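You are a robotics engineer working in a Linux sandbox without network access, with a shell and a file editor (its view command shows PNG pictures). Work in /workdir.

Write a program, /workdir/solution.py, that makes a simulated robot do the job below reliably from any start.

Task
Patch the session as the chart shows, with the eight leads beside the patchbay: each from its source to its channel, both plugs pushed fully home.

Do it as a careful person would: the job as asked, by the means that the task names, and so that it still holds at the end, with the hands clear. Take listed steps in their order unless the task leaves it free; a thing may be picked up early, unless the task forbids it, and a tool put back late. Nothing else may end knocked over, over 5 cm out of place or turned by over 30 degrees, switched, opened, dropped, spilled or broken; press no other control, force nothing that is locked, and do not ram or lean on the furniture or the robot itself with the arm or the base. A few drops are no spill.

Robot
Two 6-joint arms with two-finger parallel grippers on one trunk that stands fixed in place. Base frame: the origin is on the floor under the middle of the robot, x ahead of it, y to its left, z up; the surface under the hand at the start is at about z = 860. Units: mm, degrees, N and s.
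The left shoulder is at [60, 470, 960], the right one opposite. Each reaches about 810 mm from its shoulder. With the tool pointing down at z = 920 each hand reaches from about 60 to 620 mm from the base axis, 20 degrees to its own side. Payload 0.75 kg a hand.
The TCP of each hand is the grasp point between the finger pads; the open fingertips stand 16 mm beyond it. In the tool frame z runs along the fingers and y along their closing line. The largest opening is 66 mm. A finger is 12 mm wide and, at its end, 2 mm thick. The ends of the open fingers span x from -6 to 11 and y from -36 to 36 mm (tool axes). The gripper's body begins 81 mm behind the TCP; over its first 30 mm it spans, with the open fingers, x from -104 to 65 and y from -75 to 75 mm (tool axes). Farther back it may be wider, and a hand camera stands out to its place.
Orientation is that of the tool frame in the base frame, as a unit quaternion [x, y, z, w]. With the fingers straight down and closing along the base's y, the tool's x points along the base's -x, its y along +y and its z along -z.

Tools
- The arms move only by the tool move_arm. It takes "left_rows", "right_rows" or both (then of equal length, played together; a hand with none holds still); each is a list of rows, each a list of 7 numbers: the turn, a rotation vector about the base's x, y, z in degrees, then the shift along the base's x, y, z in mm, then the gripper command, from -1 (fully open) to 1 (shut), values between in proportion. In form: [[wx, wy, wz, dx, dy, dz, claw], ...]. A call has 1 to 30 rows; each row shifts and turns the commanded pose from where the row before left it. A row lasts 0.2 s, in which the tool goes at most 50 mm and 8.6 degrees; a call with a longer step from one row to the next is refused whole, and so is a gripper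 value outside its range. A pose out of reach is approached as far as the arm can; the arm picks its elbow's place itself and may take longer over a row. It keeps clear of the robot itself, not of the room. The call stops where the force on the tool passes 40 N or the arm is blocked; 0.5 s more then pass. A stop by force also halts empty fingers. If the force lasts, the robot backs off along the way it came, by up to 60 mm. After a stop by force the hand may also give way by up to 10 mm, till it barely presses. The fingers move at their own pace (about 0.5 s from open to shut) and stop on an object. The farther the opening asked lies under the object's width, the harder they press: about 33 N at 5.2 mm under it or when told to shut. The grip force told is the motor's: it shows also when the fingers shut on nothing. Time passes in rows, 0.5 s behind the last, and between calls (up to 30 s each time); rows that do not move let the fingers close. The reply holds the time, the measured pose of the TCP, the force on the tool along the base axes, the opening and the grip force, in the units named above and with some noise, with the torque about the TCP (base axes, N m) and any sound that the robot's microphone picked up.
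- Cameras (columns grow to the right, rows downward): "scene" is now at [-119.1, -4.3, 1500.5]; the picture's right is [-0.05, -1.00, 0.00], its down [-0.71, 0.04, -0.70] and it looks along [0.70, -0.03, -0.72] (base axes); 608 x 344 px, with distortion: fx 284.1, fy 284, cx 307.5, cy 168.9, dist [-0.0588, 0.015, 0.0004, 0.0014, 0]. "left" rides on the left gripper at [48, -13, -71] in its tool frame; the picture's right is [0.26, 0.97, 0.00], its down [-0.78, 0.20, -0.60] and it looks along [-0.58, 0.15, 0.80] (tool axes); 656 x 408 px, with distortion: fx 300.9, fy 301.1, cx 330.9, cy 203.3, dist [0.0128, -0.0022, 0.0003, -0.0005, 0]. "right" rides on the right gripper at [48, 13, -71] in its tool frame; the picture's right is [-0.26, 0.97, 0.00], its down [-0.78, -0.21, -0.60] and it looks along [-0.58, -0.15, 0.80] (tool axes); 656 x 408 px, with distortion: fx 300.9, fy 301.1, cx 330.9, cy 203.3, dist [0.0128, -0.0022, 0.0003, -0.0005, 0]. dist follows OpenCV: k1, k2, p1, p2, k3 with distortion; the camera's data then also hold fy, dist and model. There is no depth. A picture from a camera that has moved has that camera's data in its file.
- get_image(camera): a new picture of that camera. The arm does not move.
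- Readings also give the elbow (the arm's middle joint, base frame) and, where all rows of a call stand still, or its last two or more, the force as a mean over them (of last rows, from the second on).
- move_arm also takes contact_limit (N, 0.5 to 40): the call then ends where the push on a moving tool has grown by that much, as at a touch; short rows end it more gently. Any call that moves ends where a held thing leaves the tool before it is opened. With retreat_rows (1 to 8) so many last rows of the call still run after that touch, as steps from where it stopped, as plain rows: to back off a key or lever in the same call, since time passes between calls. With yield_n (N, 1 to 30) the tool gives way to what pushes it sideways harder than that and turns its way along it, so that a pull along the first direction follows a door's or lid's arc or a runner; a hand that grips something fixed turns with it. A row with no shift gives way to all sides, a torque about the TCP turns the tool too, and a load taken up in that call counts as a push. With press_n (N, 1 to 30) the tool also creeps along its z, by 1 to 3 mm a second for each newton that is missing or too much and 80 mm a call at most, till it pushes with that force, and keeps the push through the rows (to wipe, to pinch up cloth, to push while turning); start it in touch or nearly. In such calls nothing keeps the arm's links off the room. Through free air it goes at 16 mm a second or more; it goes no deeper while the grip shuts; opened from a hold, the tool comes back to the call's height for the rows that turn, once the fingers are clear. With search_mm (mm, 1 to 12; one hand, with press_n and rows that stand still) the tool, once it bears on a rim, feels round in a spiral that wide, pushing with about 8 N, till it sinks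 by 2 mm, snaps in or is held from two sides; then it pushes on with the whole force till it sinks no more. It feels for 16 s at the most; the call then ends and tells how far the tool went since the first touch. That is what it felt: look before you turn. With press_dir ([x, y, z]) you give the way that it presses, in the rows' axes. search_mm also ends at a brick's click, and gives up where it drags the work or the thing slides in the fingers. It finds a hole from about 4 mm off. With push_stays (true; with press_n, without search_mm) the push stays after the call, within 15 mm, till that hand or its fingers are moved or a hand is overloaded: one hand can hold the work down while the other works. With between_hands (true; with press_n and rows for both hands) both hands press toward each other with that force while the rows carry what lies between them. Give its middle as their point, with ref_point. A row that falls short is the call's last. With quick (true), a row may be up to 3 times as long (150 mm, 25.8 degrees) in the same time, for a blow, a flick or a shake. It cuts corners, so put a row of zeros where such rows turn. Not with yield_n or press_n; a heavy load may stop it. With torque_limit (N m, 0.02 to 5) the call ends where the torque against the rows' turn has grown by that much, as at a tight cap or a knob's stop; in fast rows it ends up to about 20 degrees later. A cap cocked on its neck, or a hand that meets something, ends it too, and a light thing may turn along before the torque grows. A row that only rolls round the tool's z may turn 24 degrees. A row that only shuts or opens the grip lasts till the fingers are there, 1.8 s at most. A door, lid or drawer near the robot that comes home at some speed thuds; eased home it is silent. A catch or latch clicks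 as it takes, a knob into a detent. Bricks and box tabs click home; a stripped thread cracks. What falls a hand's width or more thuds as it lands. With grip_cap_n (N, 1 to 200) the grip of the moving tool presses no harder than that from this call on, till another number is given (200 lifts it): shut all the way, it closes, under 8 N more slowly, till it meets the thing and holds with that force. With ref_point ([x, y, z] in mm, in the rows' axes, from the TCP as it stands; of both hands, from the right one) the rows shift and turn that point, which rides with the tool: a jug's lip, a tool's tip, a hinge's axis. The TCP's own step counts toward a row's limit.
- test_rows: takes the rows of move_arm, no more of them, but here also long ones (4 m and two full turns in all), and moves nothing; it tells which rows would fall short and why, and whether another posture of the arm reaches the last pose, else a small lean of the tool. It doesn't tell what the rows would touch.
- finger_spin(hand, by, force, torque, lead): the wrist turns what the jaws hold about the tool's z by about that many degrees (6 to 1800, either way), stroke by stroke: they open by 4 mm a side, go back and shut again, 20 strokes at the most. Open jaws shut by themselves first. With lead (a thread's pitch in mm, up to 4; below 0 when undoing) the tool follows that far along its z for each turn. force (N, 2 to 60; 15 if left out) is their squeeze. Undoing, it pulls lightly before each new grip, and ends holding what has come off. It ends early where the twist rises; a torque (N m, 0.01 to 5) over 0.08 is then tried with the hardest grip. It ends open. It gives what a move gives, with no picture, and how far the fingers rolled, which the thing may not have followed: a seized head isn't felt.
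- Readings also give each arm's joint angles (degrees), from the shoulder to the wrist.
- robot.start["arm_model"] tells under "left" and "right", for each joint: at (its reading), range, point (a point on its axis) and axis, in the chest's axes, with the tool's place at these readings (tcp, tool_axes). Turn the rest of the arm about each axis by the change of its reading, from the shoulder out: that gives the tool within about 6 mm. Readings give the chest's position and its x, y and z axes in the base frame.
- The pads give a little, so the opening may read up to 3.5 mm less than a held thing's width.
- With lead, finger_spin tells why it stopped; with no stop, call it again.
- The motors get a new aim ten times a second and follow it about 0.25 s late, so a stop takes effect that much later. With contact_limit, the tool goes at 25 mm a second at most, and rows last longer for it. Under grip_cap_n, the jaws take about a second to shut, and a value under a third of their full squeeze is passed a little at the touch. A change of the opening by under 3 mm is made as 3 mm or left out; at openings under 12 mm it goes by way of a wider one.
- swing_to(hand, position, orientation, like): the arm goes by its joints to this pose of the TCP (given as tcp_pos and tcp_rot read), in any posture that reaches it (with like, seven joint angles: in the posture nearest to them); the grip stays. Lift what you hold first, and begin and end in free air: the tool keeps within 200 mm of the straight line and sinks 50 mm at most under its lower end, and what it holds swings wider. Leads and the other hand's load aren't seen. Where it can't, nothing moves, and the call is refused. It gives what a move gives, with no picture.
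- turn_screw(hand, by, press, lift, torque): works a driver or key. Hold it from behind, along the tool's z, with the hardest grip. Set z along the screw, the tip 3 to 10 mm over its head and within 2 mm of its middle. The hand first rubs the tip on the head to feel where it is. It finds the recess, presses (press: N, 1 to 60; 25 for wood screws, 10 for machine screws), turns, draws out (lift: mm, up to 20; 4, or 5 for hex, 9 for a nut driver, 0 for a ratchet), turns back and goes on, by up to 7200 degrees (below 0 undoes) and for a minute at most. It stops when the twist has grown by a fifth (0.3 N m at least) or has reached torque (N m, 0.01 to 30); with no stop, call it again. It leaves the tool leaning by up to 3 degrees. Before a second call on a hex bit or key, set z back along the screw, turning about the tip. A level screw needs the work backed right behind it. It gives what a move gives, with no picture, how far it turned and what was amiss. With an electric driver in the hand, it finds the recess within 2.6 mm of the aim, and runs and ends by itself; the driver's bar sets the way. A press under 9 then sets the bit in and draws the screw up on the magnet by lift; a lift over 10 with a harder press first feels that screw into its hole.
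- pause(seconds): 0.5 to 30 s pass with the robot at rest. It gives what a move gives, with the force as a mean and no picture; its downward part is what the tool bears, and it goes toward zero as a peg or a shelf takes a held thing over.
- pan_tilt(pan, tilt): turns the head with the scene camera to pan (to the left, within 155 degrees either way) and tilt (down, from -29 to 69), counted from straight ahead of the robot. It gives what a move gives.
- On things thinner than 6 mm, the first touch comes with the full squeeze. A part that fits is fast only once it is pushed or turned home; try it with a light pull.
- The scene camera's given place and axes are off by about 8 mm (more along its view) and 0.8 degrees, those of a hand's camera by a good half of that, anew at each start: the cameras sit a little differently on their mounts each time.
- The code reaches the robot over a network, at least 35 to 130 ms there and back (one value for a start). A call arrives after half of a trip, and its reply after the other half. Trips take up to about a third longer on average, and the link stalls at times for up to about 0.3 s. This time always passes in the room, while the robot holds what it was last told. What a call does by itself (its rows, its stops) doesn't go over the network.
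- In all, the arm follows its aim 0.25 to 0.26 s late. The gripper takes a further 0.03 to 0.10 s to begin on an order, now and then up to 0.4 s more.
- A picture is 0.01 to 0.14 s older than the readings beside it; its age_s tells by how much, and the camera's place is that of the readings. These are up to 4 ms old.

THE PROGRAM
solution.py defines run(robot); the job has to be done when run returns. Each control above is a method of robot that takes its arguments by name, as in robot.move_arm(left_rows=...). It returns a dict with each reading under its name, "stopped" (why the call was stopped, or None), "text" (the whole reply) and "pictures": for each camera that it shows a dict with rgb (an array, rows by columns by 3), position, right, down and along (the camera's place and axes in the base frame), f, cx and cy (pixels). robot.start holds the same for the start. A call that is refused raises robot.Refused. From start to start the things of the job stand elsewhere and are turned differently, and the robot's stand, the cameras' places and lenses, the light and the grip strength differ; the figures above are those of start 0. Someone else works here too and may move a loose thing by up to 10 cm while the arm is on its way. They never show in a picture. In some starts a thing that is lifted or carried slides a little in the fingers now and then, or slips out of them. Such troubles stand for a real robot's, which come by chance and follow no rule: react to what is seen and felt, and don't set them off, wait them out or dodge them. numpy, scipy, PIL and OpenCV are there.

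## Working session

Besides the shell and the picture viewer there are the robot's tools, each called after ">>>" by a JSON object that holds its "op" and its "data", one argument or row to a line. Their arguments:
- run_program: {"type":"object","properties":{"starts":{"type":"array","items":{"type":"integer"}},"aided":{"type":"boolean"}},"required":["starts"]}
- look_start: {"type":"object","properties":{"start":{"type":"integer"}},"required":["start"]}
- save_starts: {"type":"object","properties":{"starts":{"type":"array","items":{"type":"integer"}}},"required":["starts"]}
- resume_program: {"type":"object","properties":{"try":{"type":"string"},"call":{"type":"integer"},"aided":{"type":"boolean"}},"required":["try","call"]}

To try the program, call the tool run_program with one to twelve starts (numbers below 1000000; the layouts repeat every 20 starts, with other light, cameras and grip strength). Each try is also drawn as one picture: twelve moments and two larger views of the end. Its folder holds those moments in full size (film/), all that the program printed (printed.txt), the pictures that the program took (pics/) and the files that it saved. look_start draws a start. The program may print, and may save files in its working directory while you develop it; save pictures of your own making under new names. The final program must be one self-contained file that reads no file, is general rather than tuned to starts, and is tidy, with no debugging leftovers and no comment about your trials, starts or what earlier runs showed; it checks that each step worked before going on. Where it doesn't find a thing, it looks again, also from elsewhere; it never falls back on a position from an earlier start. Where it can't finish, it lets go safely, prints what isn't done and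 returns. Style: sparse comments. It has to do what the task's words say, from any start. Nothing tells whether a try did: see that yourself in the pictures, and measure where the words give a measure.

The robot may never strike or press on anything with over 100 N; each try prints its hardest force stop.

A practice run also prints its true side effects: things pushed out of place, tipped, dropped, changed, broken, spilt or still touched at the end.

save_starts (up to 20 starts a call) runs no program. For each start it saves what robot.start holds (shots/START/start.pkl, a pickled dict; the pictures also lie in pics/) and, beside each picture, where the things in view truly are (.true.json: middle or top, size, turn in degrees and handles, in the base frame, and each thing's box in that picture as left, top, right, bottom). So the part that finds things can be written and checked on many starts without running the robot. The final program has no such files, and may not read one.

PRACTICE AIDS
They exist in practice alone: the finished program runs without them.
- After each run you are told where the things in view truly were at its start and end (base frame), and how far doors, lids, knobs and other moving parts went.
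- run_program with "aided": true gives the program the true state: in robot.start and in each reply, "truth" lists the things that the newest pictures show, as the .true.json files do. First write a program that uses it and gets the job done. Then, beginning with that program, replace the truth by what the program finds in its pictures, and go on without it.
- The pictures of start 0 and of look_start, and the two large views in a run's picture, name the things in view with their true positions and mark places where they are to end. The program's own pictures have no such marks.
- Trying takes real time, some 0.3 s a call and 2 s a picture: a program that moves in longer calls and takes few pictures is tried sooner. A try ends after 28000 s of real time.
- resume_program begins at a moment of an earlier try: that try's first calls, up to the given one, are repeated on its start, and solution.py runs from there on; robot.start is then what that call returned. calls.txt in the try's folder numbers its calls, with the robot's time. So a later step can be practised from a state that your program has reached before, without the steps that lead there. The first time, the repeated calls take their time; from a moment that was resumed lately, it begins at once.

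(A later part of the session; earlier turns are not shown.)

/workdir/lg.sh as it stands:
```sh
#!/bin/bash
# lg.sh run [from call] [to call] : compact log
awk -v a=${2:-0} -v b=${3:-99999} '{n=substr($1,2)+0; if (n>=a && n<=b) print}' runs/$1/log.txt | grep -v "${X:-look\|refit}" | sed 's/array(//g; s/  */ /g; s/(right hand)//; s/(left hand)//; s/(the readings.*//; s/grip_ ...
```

```bash
cd /workdir; X="refit\|tight\|look\|risen" W=125 ./lg.sh 022_start24 480 700 | grep -v "gap 6.2\|gap 6[56]\|standing yellow (., .) .*q.*xx" | cut -c1-125 | head -110; grep risen runs/022_start24/log.txt | awk '{printf "%s%s ",$1,$4}'
```

```text
[484 550] under 90 0.6 [2 2 3 1 4 5 6 6 6 2 1 1 1 1 1 1 1 1 1 1 1 1 1 2]
[484 550] raking 0.27 90 90.0 bearing 90.0 tilt 7.97
[485 553] mv l 12 [ 337.6 85.6 1003.5] F [ 1. -1.6 4.5] gap 27.6 0.0 
[487 555] mv l 4 [340.6 101.6 957.9] F [ 8.1 -11.2 0.8] gap 27.6 0.2 
[488 556] mv l 1 [339.4 106.8 944.8] F [ 7.9 -12.1 -0.4] gap 27.6 0.0 
[490 557] mv l 1 [340.2 107.2 944.8] F [ 4.7 -6.6 -0.9] gap 12.5 33.1 
[491 558] mv l 1 [340.1 107.3 944.9] F [-0.7 -1.3 -4.3] gap 12.2 33.1 
[492 559] mv l 1 [340.1 107.3 945. ] F [ 0. -1.5 -6.5] gap 12.2 32.7 
[493 559] mv l 1 [340.1 107.4 945.1] F [ 0.4 -0.5 -7. ] gap 12.2 32.8 
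[494 560] mv l 1 [340. 107.4 945.2] F [-1. -0.1 -8.8] gap 12.2 33.2 
[495 561] mv l 1 [339.9 107.5 945.5] F [ -1.6 -0.7 -13.5] gap 12.2 33.1 
[496 562] mv l 1 [339.8 107.6 945.6] F [ -1.5 0.5 -15.2] gap 12.2 32.9 
[497 562] mv l 1 [339.6 107.9 945.8] F [ -1. 0.1 -15.4] gap 12.2 33.8 
[498 563] mv l 1 [339.8 108.2 946.1] F [ -0.6 -0.8 -15.5] gap 12.2 33.0 
[499 564] mv l 1 [339.3 108.4 947.3] F [ -2.6 1.5 -19.5] gap 12.2 33.6 
[500 565] mv l 1 [339.6 108.3 947.2] F [ 8.6 -10.9 1.4] gap 12.2 33.3 
[501 567] mv l 1 [339.6 108.2 947.3] F [ 1.8 -1.9 0.9] gap 17.4 0.1 
[502 569] mv l 8 [340.1 99.6 930.5] F [ 0.5 -0.4 6.3] gap 17.2 0.1 
[503 569] tips at 2.98
[504 571] mv l 6 [337.2 116.3 931.6] F [ 7.8 -10.9 -0.1] gap 17.4 0.0 
[506 573] mv l 3 [338.3 119.5 952.3] F [-1.7 0.1 -6. ] gap 17.4 0.0 
[508 575] mv l 1 [337.8 118.9 952.9] F [-3.1 3.7 -1.4] gap 24.2 0.0 
[509 576] mv l 4 [ 340.2 129.7 1057.4] F [-2.9 2.3 -5.5] gap 24.2 0.0 
[512 580] mv l 3 [317.1 123.4 995.9] F [ 4.6 -10.2 1. ] gap 28.1 0.1 
[513 580] standing yellow (S, 3) [ 0.1 -0.5 3.7] [-0.2 -0.3] q 0.38 ([338.0, 105.0, 921.0], 1)
[514 582] mv l 3 [336.9 114.9 976. ] F [-0.9 0.5 4. ] gap 28.1 0.1 
[515 583] mv l 1 [342. 111.4 968. ] F [-6.4 7.9 -1.9] gap 28.1 0.2 
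[516 584] mv l 1 [344.7 112.4 968.2] F [-4.2 4.6 2.4] gap 8.3 32.7 
[516 584] closed at [2. 1.3 3.3] gap 8.3
[517 585] mv l 6 [344.3 111.9 960.5] F [ 4.7 -5.9 14.6] gap 7.8 33.2 snap 
[518 585] standing yellow (S, 3) [ 0. -0.3 -0.8] [-0.6 -0.1] q 0.39 ([339.0, 105.0, 916.0], 0)
[518 585] pushed [ 2.6 -0.4 -0.4] 16 15 True 0 [0. 0.]
[519 586] mv l 1 [344. 112.5 960.6] F [ 0. 0. -0.1] gap 7.8 32.8 
[520 588] mv l 1 [343.9 112.3 961.4] F [ 2.3 -3.7 -1.6] gap 23.9 0.0 
[521 588] standing yellow (S, 3) [ 0.4 -0.6 -1.5] [-1.6 0.3] q 0.45 ([339.0, 105.0, 916.0], 1)
[522 589] mv l 5 [ 308.2 123.1 1057. ] F [-0.2 0.2 -6.5] gap 23.9 0.1 
[522 589] == point yellow {c1: bl0, s2: bl0, s1: re0, c3: re0, s5: or0, c7: or0, s3: ye0, c5: ye11}
[525 593] mv l 3 [271.5 59. 998.6] F [ 6.2 -9.8 1.2] gap 28.1 0.2 
[526 593] standing yellow (C, 5) [ 0.5 -0.4 12.5] [-0.9 -0.3] q 0.46 ([279.0, 29.0, 929.0], 1)
[527 594] mv l 3 [277.4 42.2 985.7] F [-3.5 8.4 -2. ] gap 28.1 0.1 
[528 595] mv l 1 [282. 34.6 977.8] F [-3.7 11.3 -1. ] gap 28.1 0.0 
[531 598] standing yellow (C, 5) [-0.3 -0.1 10.9] [ 0.1 -0.2] q 0.44 ([278.0, 29.0, 926.0], 1)
[531 598] pushed [ 1.1 -2.9 12.6] 16 17 False 12.0 [0. 0.]
[533 600] standing yellow (C, 5) [0.2 0.1 2.9] [-0.2 -0.4] q 0.41 ([278.0, 30.0, 919.0], 1)
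[533 600] pushed [ 1.5 -2.1 4.4] 23 21 False 3.99 [0. 0.]
[535 602] standing yellow (C, 5) [0.2 0.2 2.3] [-0.1 -0.7] q 0.4 ([278.0, 30.0, 918.0], 1)
[535 602] pushed [ 1.4 -2.1 2. ] 30 32 False 3.38 [0. 0.]
[537 604] mv l 1 [282.4 34.8 963. ] F [-0.5 0.2 -2.6] gap 24.2 0.1 
[538 604] standing yellow (C, 5) [0.2 0. 2.3] [-0.5 -0.9] q 0.45 ([278.0, 30.0, 918.0], 1)
[539 606] mv l 5 [ 265.2 64.6 1056.6] F [ 0.4 1.2 -6.2] gap 24.2 0.1 
[539 606] == point yellow {c1: bl0, s2: bl0, s1: re0, c3: re0, s5: or0, c7: or0, s3: ye0, c5: ye3}
[543 612] under 315 0.77 [2 1 1 1 1 1 1 0 0 0 5 6 5 4 1 1 1 1 2 2 2 8 5 2]
[543 612] raking 0.16 315 -45.0 bearing 135.0 tilt 7.97
[544 614] mv l 6 [ 267.6 47.2 1006.8] F [ 3.5 -9.2 4.9] gap 28.1 0.0 
[546 615] mv l 4 [276.2 36.2 954.6] F [-9. 13.6 -0.5] gap 28.1 0.4 
[547 616] mv l 1 [286.7 30.9 945.8] F [-5.4 9.6 0.7] gap 27.8 0.1 
[548 617] mv l 1 [285.2 30.5 944.4] F [ 9.5 -15.1 3.8] gap 27.8 0.0 
[550 618] mv l 1 [285.1 30.2 944.1] F [ 8.6 -14.9 3.2] gap 12.5 32.6 
[551 619] mv l 1 [285.1 30.2 944.1] F [ 3.9 -7.8 -1.1] gap 12.5 33.2 
[552 620] mv l 1 [285.1 30.2 944.2] F [ 2.6 -4.8 -2.7] gap 12.5 33.0 
[553 621] mv l 1 [285.1 30.2 944.3] F [ 0.4 -1.6 -4.5] gap 12.5 32.8 
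[554 622] mv l 1 [285.2 30.2 945.1] F [-1.5 2. -7.6] gap 12.5 33.2 
[555 622] mv l 1 [285.2 30.3 945.3] F [ 2. -2.8 -7.9] gap 12.5 32.8 
[556 623] mv l 1 [285.2 30.2 945.3] F [ 7.3 -15.1 4.5] gap 12.5 33.1 
[557 625] mv l 1 [285.5 30.2 945.3] F [ 4.1 -6.8 2.6] gap 17.4 0.1 
[558 627] mv l 7 [280.8 35.2 933.1] F [ 6.2 -11.5 11.3] gap 17.4 0.0 
[559 627] tips at 4.73
[560 629] mv l 6 [288.5 24.9 933.9] F [-10.9 17.2 0.9] gap 17.2 0.1 
[562 630] mv l 3 [290.5 23.5 950.3] F [-9.9 17.7 -3.9] gap 17.4 0.1 
[564 632] mv l 1 [290.3 24. 950.6] F [-0.8 1.7 -0.4] gap 24.2 0.0 
[565 634] mv l 5 [ 299.6 13.7 1056.2] F [ 1.9 -5.6 -0.2] gap 24.4 0.1 
[568 636] mv l 3 [270.8 59.3 997.7] F [ 6.6 -9.9 0.6] gap 28.1 0.0 
[569 636] standing yellow (C, 5) [ 0.1 -0.1 4.1] [-0.3 -0.3] q 0.48 ([278.0, 29.0, 920.0], 1)
[570 638] mv l 3 [277.3 42.7 976.4] F [-4.6 10.2 -1.9] gap 28.1 0.0 
[571 639] mv l 1 [280.5 35.5 969.5] F [-4.7 9.8 -1.4] gap 28.1 0.1 
[574 642] standing yellow (C, 5) [-0.4 0.1 4.6] [ 0.4 -0.1] q 0.46 ([278.0, 29.0, 920.0], 1)
[574 642] pushed [ 0.9 -2. 6.2] 16 20 False 5.66 [0. 0.]
[576 644] standing yellow (C, 5) [-0.2 -0. 3.3] [-0.1 0. ] q 0.4 ([278.0, 29.0, 919.0], 1)
[576 644] pushed [ 1. -1.9 3.9] 23 26 False 4.44 [0. 0.]
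[578 645] standing yellow (C, 5) [-0.3 0.6 3.7] [ 0.5 -0.8] q 0.44 ([278.0, 29.0, 919.0], 1)
[578 645] pushed [ 1.1 -1.5 2.4] 30 31 False 4.81 [0. 0.]
[580 648] mv l 1 [282.5 35.4 963.8] F [ 0.7 -0.7 0.5] gap 24.2 0.0 
[581 648] standing yellow (C, 5) [0. 0.3 3.3] [-0.1 -0.8] q 0.48 ([278.0, 29.0, 919.0], 1)
[582 650] mv l 5 [ 263.6 66.2 1056.8] F [-0.5 1.4 -5.6] gap 24.2 0.1 
[582 650] TROUBLE the plug doesnt go home
[583 650] bay [287.9 39.5 910. ] 0.0 0.4 0.4
[583 650] == point yellow {c1: bl0, s2: bl0, s1: re0, c3: re0, s5: or0, c7: or0, s3: ye0, c5: ye4}
[587 657] under 165 0.62 [2 2 1 1 1 1 1 1 0 1 4 6 5 3 1 1 1 2 2 2 1 2 1 2]
[587 657] raking 0.49 165 180.0 bearing 180.0 tilt 7.97
[588 659] mv l 5 [ 259.3 36.8 1000.5] F [ 1. -3.7 4.2] gap 27.8 0.1 
[590 660] mv l 4 [274.7 36.1 957.7] F [ 0.8 -1.8 4.8] gap 27.8 0.1 
[591 661] mv l 2 [280. 35.7 945.9] F [-0.2 -2. 3.9] gap 27.8 0.3 
[593 663] mv l 1 [280.5 35.6 945.4] F [-1.1 -2.3 5.8] gap 12.5 32.7 
[594 663] mv l 1 [280.4 35.7 945.4] F [-1.6 2.1 2.9] gap 12.5 32.6 
[595 664] mv l 1 [280.4 35.7 945.5] F [-2.9 1.9 1. ] gap 12.5 32.8 
[596 665] mv l 1 [280.4 36. 945.5] F [-3.6 5. -2. ] gap 12.5 33.0 
[597 666] mv l 1 [280.4 36. 945.5] F [-3.2 4.9 -2.8] gap 12.5 32.8 
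[598 666] mv l 1 [280.4 36. 945.5] F [-3.7 4.8 -5.2] gap 12.5 32.9 
[599 667] mv l 1 [280.2 36.2 945.5] F [-4.6 6.6 -7.9] gap 12.5 32.6 
[600 668] mv l 1 [280.2 36.2 945.6] F [-4.7 8.4 -8.5] gap 12.5 32.8 
[601 669] mv l 1 [280.2 36.2 945.6] F [ -5.5 8.7 -10.3] gap 12.5 33.5 
[602 670] mv l 1 [280.1 36.2 945.7] F [ -3.1 3.7 -10.1] gap 12.5 32.8 
[603 670] mv l 1 [280. 36.4 945.6] F [ -2.8 4.5 -11.4] gap 12.5 32.8 
[604 671] mv l 1 [280. 36.4 945.7] F [ -4. 7.7 -14.6] gap 12.5 32.9 
[605 672] mv l 1 [279.9 36.4 945.7] F [ -3.8 7.5 -15.6] gap 12.5 33.3 
[606 673] mv l 1 [280. 36.5 946.4] F [ -4.6 6.9 -17.4] gap 12.5 33.3 
[607 674] mv l 1 [280. 36.4 946.5] F [ -4.4 7.3 -16.7] gap 12.5 33.1 
[608 674] mv l 1 [280.3 36.3 946.4] F [ 1.8 -9. 7.2] gap 12.5 33.3 
[609 676] mv l 1 [280.3 36. 946.5] F [ 0.5 -1.6 0.6] gap 17.4 0.3 
[610 678] mv l 7 [284.3 36.2 930.8] F [-0.7 -5. 11.2] gap 17.4 0.1 
[4910.1 [4920.2 [4930.3 [4940.4 [4950.7 [4960.79 [4970.98 [4981.29 [4992.46 [5510.03 [5520.17 [5530.3 [5541.14 [5551.37 [5940.0 [5950.11 [5960.11 [5970.11 [5980.12 [5990.13 [6000.22 [6010.21 [6020.31 [6030.22 [6040.3 [6050.31 [6061.0 [6071.09 
```

```bash
cd /workdir && ls && wc -l src/*.py && cat mk.py && cat e.py
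```

```text
bays.pkl
col.pkl
crop.py
d_tail.py
dev.py
e.py
e2.py
e3.py
ed1.py
ed2.py
ed3.py
ed4.py
ed5.py
ev.sh
fin.py
geo.py
ins.pkl
kin.py
lg.sh
mg.py
mk.py
mock.py
mock2.py
mock3.py
mont.py
pics
reg.pkl
runs
sh.py
shots
sm.sh
solution.py
src
src_014
src_016
src_017
src_018
src_019
src_020
src_020b
src_old
start0
sub.py
t1.py
t10.py
t11.py
t12.py
t13.py
t14.py
t15.py
t16.py
t17.py
t18.py
t19.py
t2.py
t20.py
t21.py
t22.py
t23.py
t24.py
t25.py
t26.py
t27.py
t28.py
t29.py
t3.py
t30.py
t31.py
t32.py
t33.py
t34.py
t35.py
t36.py
t37.py
t38.py
t39.py
t4.py
t40.py
t41.py
t42.py
t43.py
t44.py
t45.py
t46.py
t47.py
t48.py
t49.py
t5.py
t50.py
t51.py
t52.py
t53.py
t54.py
t55.py
t56.py
t57.py
t58.py
t59.py
t6.py
t60.py
t61.py
t7.py
t8.py
t9.py
tr.py
v
vw.sh
xlib.py
   92 src/p0_head.py
  124 src/p1_bay.py
   58 src/p2_kin.py
  275 src/p3_see.py
  311 src/p4_hand.py
  125 src/p5_job.py
  812 src/p6_job.py
 1797 total
import sys, glob
# mk.py [tail files]: with tails a development build, without the clean one
src=''.join(open(f).read() for f in sorted(glob.glob('/workdir/src/p*.py')))
if len(sys.argv)>1: src+=''.join('\n'+open(f).read() for f in ['/workdir/d_tail.py']+sys.argv[1:] if f!='dev')
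else: src=''.join(l for l in src.splitlines(True) if '#DEV' not in l)
open('/workdir/solution.py','w').write(src); compile(src,'solution.py','exec')
def exp(job):
    Dev.most=14; Dev.until=1700
    job.work()
    for hand in job.hands.values(): job.rest(hand)
    job.scene(); print([c for c in CHART if not job.done(c)], Dev.troubles)
def run(robot): dev_run(robot,exp)
```

```bash
cd /workdir && cat src/p0_head.py src/p4_hand.py
```

```text
"""Patches eight leads into a desk patchbay as its chart shows."""
from collections import namedtuple
from contextlib import suppress
from copy import copy
from functools import lru_cache
from itertools import product

import cv2
import numpy as np
from scipy.optimize import least_squares
from scipy.spatial.transform import Rotation

UP = np.array([0.0, 0.0, 1.0])


def unit(v):
    return np.asarray(v, float) / np.linalg.norm(v, axis=-1, keepdims=True)


def turn(vector):
    return Rotation.from_rotvec(vector).as_matrix()


def turn_of(matrix):
    return Rotation.from_matrix(matrix).as_rotvec()


def about_z(degrees):
    return turn(UP * np.radians(degrees))


def heading(v):
    return float(np.degrees(np.arctan2(v[1], v[0])))


def wrap(degrees):
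    return (degrees + 180.0) % 360.0 - 180.0


class View:
    """A picture, freed of distortion, with the place and axes of its camera in some frame."""

    def __init__(self, picture, white=(0.0, 0.0)):
        self.picture = picture  #DEV
        self.lens = np.array([[picture["f"], 0, picture["cx"]], [0, picture.get("fy", picture["f"]), picture["cy"]], [0, 0, 1]])
        self.size = picture["rgb"].shape[1::-1]
        maps = cv2.initUndistortRectifyMap(self.lens, np.array(picture.get("dist", np.zeros(5)), float), None,
                                           self.lens, self.size, cv2.CV_32FC1)
        self.rgb = cv2.remap(picture["rgb"], *maps, cv2.INTER_CUBIC, borderMode=cv2.BORDER_REPLICATE)
        self.logs = np.log(cv2.GaussianBlur(self.rgb.astype(np.float32), (0, 0), 0.6) + 8)
        self.chroma = self.logs[..., [0, 2]] - self.logs[..., [1]] - np.float32(white)
        self.place = np.array(picture["position"], float)
        self.axes = Rotation.from_matrix(np.array([picture["right"], picture["down"], picture["along"]], float).T).as_matrix()

    def at(self, place, axes):
        view = copy(self)
        view.place, view.axes = place, axes
        return view

    def within(self, origin, axes):
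        return self.at(axes.T @ (self.place - origin), axes.T @ self.axes)

    def project(self, points):
        rays = (np.asarray(points, float) - self.place) @ (self.axes @ self.lens.T)
        return rays[..., :2] / np.maximum(rays[..., 2:], 1.0)

    def ray(self, pixel):
        return unit(self.axes @ np.linalg.solve(self.lens, [*pixel, 1.0]))

    def shows(self, pixels, margin=1):
        return np.all((pixels >= margin) & (pixels <= np.array(self.size) - 1 - margin), -1)

    def sample(self, image, points):
        """Values of the image at a 2-D array of points; zero where they are out of view."""
        return cv2.remap(image, self.project(points).astype(np.float32), None, cv2.INTER_LINEAR)


def grid(origin, first, second, half_first, half_second, step):
    a = np.arange(-round(half_first / step), round(half_first / step) + 1) * step
    b = np.arange(-round(half_second / step), round(half_second / step) + 1) * step
    return np.asarray(origin, float) + a[:, None, None] * np.asarray(first) + b[None, :, None] * np.asarray(second)


def peak(score):
    """Row and column of the highest value, to a fraction of a cell."""
    i, j = np.unravel_index(np.argmax(score), score.shape)
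    place = [float(i), float(j)]
    for axis, (line, k) in enumerate(((score[:, j], i), (score[i], j))):
        if 0 < k < len(line) - 1:
            place[axis] += 0.5 * (line[k - 1] - line[k + 1]) / min(line[k - 1] - 2 * line[k] + line[k + 1], -1e-6)
    return np.array(place), float(score[i, j])



SLACK = np.radians([0.21, 0.6, 0.4, 0.12, 0.1, 0.2])
COMPLIANCE = np.radians([0.4, 0.28, 0.217, 1.0, 0.53, 1.8])
FRICTION = np.array([0.2, 1.3, 1.25, 0.05, 0.12, 0.07])
FLEX, OPEN, PAD_GIVE = np.radians(0.35), 66.0, 0.066


class Trouble(Exception):
    """A step did not work and has to be taken again."""


class Snag(Trouble):
    """The cord of the held plug is caught."""


def tool_axes(axis, closing, angle):
    """Axes of a tool that holds a plug at `angle` degrees to its fingers, the tip on the camera's side."""
    cos, sin, normal = np.cos(np.radians(angle)), np.sin(np.radians(angle)), np.cross(axis, closing)
    return np.array([axis * sin - normal * cos, closing, axis * cos + normal * sin]).T


def upright(bearing, lean=0.0):
    """Axes of a tool that points down, its camera toward `bearing`, leaning away from the camera by `lean`."""
    return tool_axes(-UP, about_z(bearing) @ -EY, lean)


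def wound(anchor, place, axes):
    """By how many degrees a cord, which leaves the fingers away from the camera, goes round them to get to a jack."""
    return wrap(heading(anchor - place) - heading(axes[:, 1]) + 90)


class Hand:
    """One arm, moved in the patchbay's frame. A Kalman filter keeps track of what its readings are off by."""

    def __init__(self, robot, name):
        start = robot.start
        self.robot, self.name, self.side = robot, name, 1 if name == "left" else -1
        self.chain = Chain(start["arm_model"][name], np.array(start["chest position"]), start["chest axes"])
        self.slack, self.claw = np.zeros(6), -1.0
        self.held, self.heard, self.barred = None, "", set()
        self.anchor, self.wound = None, 0.0
        self.read(start)
        self.mount = View(start["pictures"][name]).within(*self.chain.forward(self.joints)[:2])
        self.mount_shift, self.white, self.aim = np.zeros(3), np.array([0.09, -0.1]), self.joints
        self.expect_bay([380.0, 0.0, 910.0], 0.0)

    def expect_bay(self, origin, yaw):
        """State: the patchbay's origin and heading, then the lasting and the passing offsets of the joints."""
        self.state = np.r_[origin, np.radians([yaw, 0, 1.0, -1.3, 0, 0, 0]), np.zeros(6)]
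        self.doubt = np.diag(np.r_[10, 10, 4, np.radians([1.5, 1.5, 1.0, 1.2, 2.5, 2.5, 2.5]), np.full(6, FLEX)] ** 2)

    def read(self, reply):
        place, axes = reply[self.name + "_tcp_pos"], Rotation.from_quat(reply[self.name + "_tcp_rot"]).as_matrix()
        self.joints = self.chain.solve(place, axes, np.radians(reply[self.name + "_joint angles"])[JOINTS])[0]
        self.gap, self.force = reply[self.name + "_finger_gap"], np.array(reply[self.name + "_contact_force"])
        self.width = self.gap + PAD_GIVE * reply[self.name + "_grip_force"]

    def frame(self):
        return self.state[:3], turn(UP * self.state[3]), self.state[4:10] + self.state[10:]

    def pose(self, joints=None):
        origin, frame, offsets = self.frame()
        place, axes, _ = self.chain.forward((self.joints if joints is None else joints) + offsets)
        return frame.T @ (place - origin), frame.T @ axes

    def joints_for(self, place, axes, seed=None):
        """Joint angles that bring the tool to a pose, or None where it is out of reach."""
        origin, frame, offsets = self.frame()
        joints = self.chain.reach(origin + frame @ place, frame @ axes, None if seed is None else seed + offsets)
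        return None if joints is None else joints - offsets

    def shoulder(self):
        origin, frame, _ = self.frame()
        return frame.T @ (self.chain.points[1] - origin)

    def inward(self, place):
        """Bearing from a place to the shoulder."""
        return heading(self.shoulder() - place)

    def within_reach(self, place, axes):
        """The pose, with the tool raised away from the shoulder as far as is needed to reach it."""
        hinge = unit(np.cross(UP, self.shoulder() - place))
        for angle in np.radians(np.arange(0, 100, 4)):
            if self.joints_for(place, turn(hinge * angle) @ axes) is not None:
                return place, turn(hinge * angle) @ axes
        raise Trouble("a place is out of reach")

    def path(self, poses, pace):
        """Joint angles row by row: straight lines between the poses, turning as the joints would."""
        path = [self.joints]
        for place, axes in poses:
            first, last = path[-1], self.joints_for(place, axes)
            if last is None:
                raise Trouble("a place is out of reach")
            begin = self.pose(first)[0]
            turns = [self.pose(first + (last - first) * share)[1] for share in np.linspace(0, 1, 7)]
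            swing = 6 * max(np.degrees(np.linalg.norm(turn_of(b @ a.T))) for a, b in zip(turns, turns[1:]))
            count = int(max(np.linalg.norm(place - begin) / pace, swing / 7.5)) + 1
            for share in np.arange(1, count + 1) / count:
                blend = first + (last - first) * share
                straight = self.joints_for(begin + (place - begin) * share, self.pose(blend)[1], blend)
                path.append(blend if straight is None else straight)
        return path

    def hold(self, plug, anchor, choosy):
        """Notes the plug that the fingers have shut on, and the jack in which the other end of its lead stands, if any."""
        place, axes = self.pose()
        note("log", "picked at", axes.T @ (plug.middle - place))  #DEV
        if not self.holds():
            raise Trouble("the fingers missed the plug")
        if choosy and self.width > 2 * RADIUS + 1.3:
            raise Trouble("the fingers have caught a cord with the plug")
        self.held = Plug(axes.T @ (plug.middle - place) * [1, 0, 1], unit(axes.T @ plug.axis * [1, 0, 1]))
        self.anchor, self.barred, self.wound = anchor, set(), 0.0 if anchor is None else wound(anchor, place, axes)

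    def headroom(self, target):
        """How high the cord lets the tip of the held plug go over a jack."""
        return 78 if self.anchor is None else np.interp(np.linalg.norm(target - self.anchor), (150, 210), (90, 72))

    def winding(self, path):
        """How much farther the cord winds round the hand along a path."""
        return 0.0 if self.anchor is None else wrap(np.diff([wound(self.anchor, *self.pose(joints)) for joints in path])).sum()

    def winding_to(self, target, swings):
        """For each swing of the hand at a jack, how far the cord ends wound round it, and how far the way there leads
        round the lead's other plug: on the far side of it, if the cord would otherwise wind too far."""
        sweep = wrap(heading(target - self.anchor) - heading(self.pose()[0] - self.anchor))
        path = self.path([self.within_reach(target + UP * 115, upright(self.inward(target), 28))], 100)
        coils = self.wound + sweep - wrap(np.diff([heading(self.pose(joints)[1][:, 1]) for joints in path])).sum() - swings
        laps = 360 * np.sign(coils) * (np.abs(coils) > 195)
        return coils - laps, sweep - laps

    def go(self, *poses, gap=None, pace=40.0, **options):
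        path = self.path(poses, pace)
        self.claw = self.claw if gap is None else 1 - 2 * gap / OPEN
        self.follow(path, **options)

    def ease(self, *poses, touching=False):
        """Moves a held plug in short stages, and backs off where its cord pulls."""
        path, begin, way = self.path(poses, 34), 0, 0.0
        for end in range(1, len(path)):
            (place, axes), (next_place, next_axes) = self.pose(path[end - 1]), self.pose(path[end])
            way += np.linalg.norm(next_place - place) + 50 * np.linalg.norm(turn_of(next_axes @ axes.T))
            if way > (70 if self.anchor is None else 28) or end == len(path) - 1:
                self.follow(path[begin:end + 1], touching=touching and not begin)
                if self.tugged():
                    self.follow(path[max(begin - 1, 0):end + 1][::-1], touching=True)
                    raise Snag("a cord is caught")
                begin, way = end, 0.0

    def follow(self, path, push=0.0, touching=False, **options):
        """Moves along a path. Each joint is aimed ahead by its friction and by its share of a downward push."""
        note("path", self, path)  #DEV
        if self.held:
            self.wound += self.winding(path)
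        rows, (place, axes, _) = [], self.chain.forward(self.aim if touching else self.joints + self.slack)
        for before, joints in zip(path, path[1:]):
            self.slack = np.clip(self.slack + 15 * (joints - before), -SLACK, SLACK)
            self.aim = joints + self.slack - COMPLIANCE * self.chain.forward(joints)[2][2] * push / 1000
            next_place, next_axes, _ = self.chain.forward(self.aim)
            row = np.r_[np.degrees(turn_of(next_axes @ axes.T)), next_place - place]
            parts = int(max(np.linalg.norm(row[:3]) / 8.55, np.linalg.norm(row[3:]) / 49.5)) + 1
            rows += [row / parts] * parts
            place, axes = next_place, next_axes
        for first in range(0, len(rows), 30):
            reply = self.play(rows[first:first + 30], **options)
            if reply["stopped"]:
                raise Trouble("the arm was stopped")

    def tugged(self):
        """Whether the force on the tool is more than the joints' friction explains."""
        by_friction = np.linalg.pinv(self.chain.forward(self.joints)[2].T)[:3] * FRICTION * 1000
        load = self.force + by_friction @ (self.slack / SLACK)
        tug = np.linalg.solve(np.eye(3) + by_friction @ by_friction.T / 38, load)
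        note("log", "   tug", tug) if np.linalg.norm(tug) > 4.5 else None  #DEV
        return np.linalg.norm(tug) > 7.5

    def settle(self, place, axes, matter=(1, 1, 1)):
        """A last short move, repeated where the joints' friction leaves the tool off along the axes that matter."""
        for _ in range(3):
            self.go((place, axes), pace=14)
            if np.linalg.norm((self.pose()[0] - place) * matter) < 2.5 or self.force[2] > 12:
                return

    def withdraw(self):
        """Backs the open fingers out from among the cords. If a loop hangs on them, they go down and turn out of it."""
        place, axes = self.pose()
        way = -axes[:, 2] if axes[2, 2] < -0.7 else UP
        low, high = (place + way * max((height - place[2]) / way[2], 5) for height in (72, 125))
        for swing in np.array([0, 70, -70, 110]) * (1 if self.wound > 0 else -1):
            spin = about_z(swing)
            turned = (low, low + spin @ (high - low), low + spin @ (high - low) + UP * 25)
            with suppress(Trouble):
                if swing:
                    self.go(self.within_reach(low, self.pose()[1]), self.within_reach(low, spin @ axes), gap=16, pace=30)
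                self.go(*[self.within_reach(point, spin @ axes) for point in turned], pace=30)
                if not self.tugged():
                    return
            note("log", "SNAG", swing)  #DEV

    def rise(self, height):
        """Backs out along the fingers and goes up to a height, unless the tool is there already."""
        if not self.held and floor_at(self.pose()[0]) == 0 and self.pose()[0][2] < 100:
            self.withdraw()
        place, axes = self.pose()
        if place[2] < height - 10:
            back = place + (UP if self.held else -axes[:, 2]) * min(25, height - place[2])
            move = self.ease if self.held else self.go
            move(self.within_reach(back, axes), self.within_reach(np.r_[back[:2], height], axes))

    def over_cords(self, place, axes):
        """Poses on the way to another that keep the empty hand above the cords on the panel."""
        here, here_axes = self.pose()
        over = [abs(end[1]) < BAY_HALF[1] + 15 for end in (here, place)]
        if not any(over) and here[1] * place[1] > 0 or np.linalg.norm((here - place)[:2]) < 30:
            return []
        return [self.within_reach(np.r_[end[:2], 150], turned) for end, turned, needed in
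                ((here, here_axes, over[0] or not over[1]), (place, axes, over[1] or not over[0])) if needed and end[2] < 135]

    def over_panel(self, place, axes):
        """Poses on the way to another that keep a held plug above those in the panel, if the way leads across it."""
        here, here_axes = self.pose()
        if not floor_at(np.linspace(here, place, 12)).max() == 0:
            return []
        return [self.within_reach(np.r_[end[:2], 115], turned) for end, turned in ((here, here_axes), (place, axes))]

    def play(self, rows, **options):
        rows = [[*map(float, row), self.claw] for row in rows]
        try:
            reply = self.robot.move_arm(**{self.name + "_rows": rows}, **options)
        except self.robot.Refused as refusal:
            raise Trouble("a move was refused") from refusal
        self.take_in(reply)
        if reply["stopped"]:
            self.slack, self.aim = np.zeros(6), self.joints
        return reply

    def take_in(self, reply):
        before = self.joints
        self.read(reply)
        self.heard += str(reply.get("heard") or "")
        keep = np.exp(-0.03 - np.linalg.norm(self.joints - before) / 0.7)
        decay = np.r_[np.ones(10), np.full(6, keep)]
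        self.state = self.state * decay
        self.doubt = self.doubt * np.outer(decay, decay) + np.diag((1 - decay ** 2) * FLEX ** 2)

    def grip(self, gap, **options):
        self.claw = 1 - 2 * gap / OPEN
        return self.play([np.zeros(6)], **options)

    def loosen(self):
        """Pulls on the gripped plug, harder step by step, till it just begins to slide."""
        start, heard = self.pose()[0][2], self.heard
        for _ in range(14):
            place, axes, _ = self.chain.forward(self.aim)
            self.aim = self.chain.solve(place + UP * 1.4, axes, self.aim)[0]
            self.play([[0, 0, 0, 0, 0, 1.4]])
            note("log", "   risen", self.pose()[0][2] - start)  #DEV
            if self.pose()[0][2] - start > 1.3 or self.force[2] < -19:
                break
        self.go(self.pose(), touching=True)
        self.heard = heard

    def let_go(self):
        self.held = None
        self.grip(24)
        self.withdraw()

    def holds(self):
        return 9.5 < self.gap < 15.5

    def tip(self):
        place, axes = self.pose()
        return place + axes @ tip_of(self.held)

    def camera(self, view):
        place, axes = self.pose()
        return view.at(place + axes @ (self.mount.place + self.mount_shift), axes @ self.mount.axes)

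    def snap(self):
        reply = self.robot.get_image(camera=self.name)
        self.heard += str(reply.get("heard") or "")
        view = View(reply["pictures"][self.name], self.white)
        axes = view.axes @ self.mount.axes.T
        self.joints = self.chain.solve(view.place - axes @ self.mount.place, axes, self.joints)[0]
        return self.camera(view)

    def look(self, anew=False):
        """A new view in the patchbay's frame, corrected by the panel where it shows. The patchbay may have been jogged."""
        view = self.snap()
        _, frame, offsets = self.frame()
        jacobian = self.chain.forward(self.joints + offsets)[2]
        shifts, turns = frame.T @ jacobian[:3], frame.T @ jacobian[3:]
        by_joint = np.vstack([shifts + np.cross(turns.T, view.place - self.pose()[0]).T, turns])
        by_state = np.c_[np.vstack([-frame.T, np.zeros((3, 3))]), -np.r_[np.cross(UP, view.place), UP], by_joint, by_joint]
        state, prior, self.marks = self.state, self.doubt, 0
        for jog, needed in ((0.02, 3), (1.0, 10)):
            loosened = prior + np.diag(np.r_[6, 6, 0, 0.025, np.zeros(12)] * jog) ** 2
            doubt = by_state @ loosened @ by_state.T + np.diag([0.01] * 3 + [1e-6] * 3)
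            reach = float(np.clip(round(3 * np.sqrt(np.diag(doubt) @ [1, 1, 0, 2e4, 2e4, 0])), 5, 16))
            fit = register_anew(view, doubt) if anew else register(view, doubt, np.zeros(6), reach)
            if fit and fit[2] >= max(needed, 1.5 * self.marks + 2, min(fit[3] / 3, 7) * (reach > 10)):
                nudge, left, self.marks, missed = fit
                gain = loosened @ by_state.T @ np.linalg.inv(doubt)
                self.state, self.doubt = state + gain @ nudge, loosened - gain @ (doubt - left) @ gain.T
                note("log", "   look jogged", fit[2:]) if jog == 1 else None  #DEV
                if self.marks > 0.4 * missed:
                    break
        note("look", self, view, self.camera(view), reach, self.marks and (0, 0, self.marks, missed))  #DEV
        return self.camera(view)
```

```bash
cd /workdir && cat src/p5_job.py
```

```text
CHART = {"red": (1, 3), "blue": (2, 1), "yellow": (3, 5), "green": (4, 2),
         "orange": (5, 7), "white": (6, 4), "purple": (7, 8), "pink": (8, 6)}
JACKS = list(product(("source", "channel"), range(1, 9)))
# Where a plug's middle lies in the tool's frame when the fingers hold its body, or bear on it from behind.
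PAD, BEYOND = np.array([5.5, 0.0, 9.0]), np.array([16.8, 0.0, 28.8])
FINGERTIP = np.array([5.5, 0.0, 16.0])
GRIP_ANGLE, PARKED_DEPTH, HOME_DEPTH, SEATED_HEIGHT, DOUBTED = 28.0, 17.0, TIP - COLLAR, 19.5, 0.5
SPAN, DANGLE_HEIGHT, SURE, ANGLES = 200.0, 205.0, 0.43, (6.0, 38.0)


def gripped(angle, middle=np.array([4.0, 0.0, 10.0])):
    return Plug(middle, np.array([np.sin(np.radians(angle)), 0.0, np.cos(np.radians(angle))]))


def poised(held, bearing, tip):
    """The tool's pose that holds a plug upright with its tip at a point."""
    axes = upright(bearing, hand_angle(held))
    return tip - axes @ tip_of(held), axes


def wall_spots():
    """Places on the patchbay's front and cheeks, each with the bearing from which a plug is set against it."""
    spots = [(-BAY_HALF[0], y, 0) for y in range(-133, 134, 38)]
    for side in (1, -1):
        spots += [(x, side * BAY_HALF[1], -side * bearing) for x, bearing in ((25, 90), (0, 90), (-30, 90), (-54, 110))]
        spots += [(-BAY_HALF[0], side * 159, side * 20)]
    return spots


def pivoting(held, point, bearing, lean, goal):
    """Poses that swing a held plug to `goal` degrees from the fingers, its tip pressed against a wall at a point."""
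    ahead, poses = about_z(bearing) @ EX, []
    for share in np.linspace(0, 1, 8):
        now = lean * (1 - share ** 2)
        axes, plug = upright(bearing, now), gripped(now + (hand_angle(held) - lean) * (1 - share) + goal * share, held.middle)
        poses.append((point + ahead * (4 - 5 * share) - axes @ (tip_of(plug) - plug.axis * SHAFT_RADIUS), axes))
    return poses


def hand_points(gap):
    """Points on the fingers, the camera and the body of the gripper, in the tool's frame."""
    finger = ((16, 0, 11, 2), (4, -5, 15, 5), (-8, -8, 18, 8), (-20, -10, 22, 11), (-32, -12, 26, 14),
              (-45, -15, 30, 16), (-63, -20, 28, 22))
    points = [(x, k * (gap / 2 + out * share), z)
              for z, back, front, out in finger for x in (back, front) for k in (-1, 1) for share in (0, 1)]
    points += [(x, y, z) for x, z in ((45, -60), (55, -59), (64, -58), (71, -67), (78, -77)) for y in range(-33, 34, 11)]
    points += product((-35, 35), (-42 - gap / 2, -26 - gap / 2, 26 + gap / 2, 42 + gap / 2), (-81,))
    points += [(x, y, z) for x, z in ((-34, -81), (-50, -81), (-68, -94), (-86, -105), (-104, -105)) for y in range(-24, 25, 16)]
    points += product((-104,), (-25, 25), (-135,))
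    return np.array(points + list(product((-45, 45), (-45, 45), (-200,))), float)


def outside_rod(points, first, last, radius):
    share = np.clip((points - first) @ (last - first) / np.sum((last - first) ** 2), 0, 1)
    return np.linalg.norm(points - first - share[..., None] * (last - first), axis=-1) - radius


def outside_fixtures(points, front, back):
    """Distance from the patchbay's sides, the chart, the desk's front and the things at its back; floors may be touched."""
    x, y, z = np.moveaxis(points, -1, 0)
    bay = np.max([np.abs(x) - BAY_HALF[0], np.abs(y) - BAY_HALF[1], np.where(z > -1.5, z + 8, z)], 0)
    chart = np.max([0.3 * (z + BAY_HEIGHT) - 0.95 * (x - 85), y - 250, -200 - y, z - 250], 0)
    return np.min([bay, chart, np.maximum(back - x, z - 45), np.maximum(front - x, z + BAY_HEIGHT + 10)], 0)


def goals_of(colour):
    return list(zip(("source", "channel"), CHART[colour]))


def winding(way):
    """By how many degrees a cord winds round the hand while its plugs, one after the other, go from jack to jack."""
    (first, one), (second, other) = way
    return sum(abs(wrap(heading(jack(*fixed) - jack(*end)) - heading(jack(*fixed) - jack(*start))))
               for start, end, fixed in ((first, one, second), (second, other, one)))


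def route(colour, side, seated, reach, barred=()):
    """The cheapest way for a lead that lies on one side: its cost and, plug by plug, the first jack and the goal.

    A plug that one hand can't bring to its goal is stood loosely in a free jack, from where it is taken on.
    The first plug stays near its own side, so that the second isn't dragged onto the panel."""
    standing, goals = [key for key in seated if seated[key] == colour], goals_of(colour)
    free = [key for key in JACKS if key not in seated and side in reach[key]]
    spots = {key: jack(*key) for key in JACKS}
    crowd = {key: sum(abs(key[1] - other[1]) + (key[0] != other[0]) <= 1 for other in seated) for key in JACKS}

    def stops(index, goal):
        options = []
        for key in standing[index:index + 1] or free:
            drag = np.interp(side * spots[key][1], (-95, -57, -19, 19, 57, 133), (12, 8, 2.5, 0.9, 0.1, 0)) * (index == 0)
            if index == len(standing) and key in barred:
                continue
            if key == goal:
                options.append((drag, key))
            elif key not in goals and reach[key] & reach[goal]:
                way = abs(spots[key][1] - spots[goal][1]) / 400
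                options.append((drag + 1.5 + way + 0.25 * crowd[key] + 0.3 * (key[0] == "source"), key))
        return sorted(options)[:6]

    ways = []
    for one, other in (goals, goals[::-1]):
        for (cost, first), (more, second) in product(stops(0, one), stops(1, other)):
            strain = max(np.linalg.norm(spots[first] - spots[second]) - SPAN, 0)
            if first != second and strain < 37:
                way = [(first, one), (second, other)]
                beyond = 0.8 * ((first[0], second[0]) == ("channel", "source"))
                ways.append((cost + more + beyond + strain / 4 + min(winding(way), winding(way[::-1])) / 120, way))
    return min(ways, default=(50, None))


def working_order(places, reach):
    """The order of the leads, given by their distances to the left: inner ones first, unless free jacks would run out."""
    @lru_cache(None)
    def best(left):
        seated = {key: colour for colour in places if colour not in left for key in goals_of(colour)}
        options = []
        for colour in left:
            between = sum(0 < places[other] / places[colour] < 1 for other in left)
            cost, rest = best(tuple(other for other in left if other != colour))
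            options.append((cost + 4 * between + route(colour, np.sign(places[colour]), seated, reach)[0], (colour,) + rest))
        return min(options, default=(0, ()))

    return best(tuple(places))[1]
```

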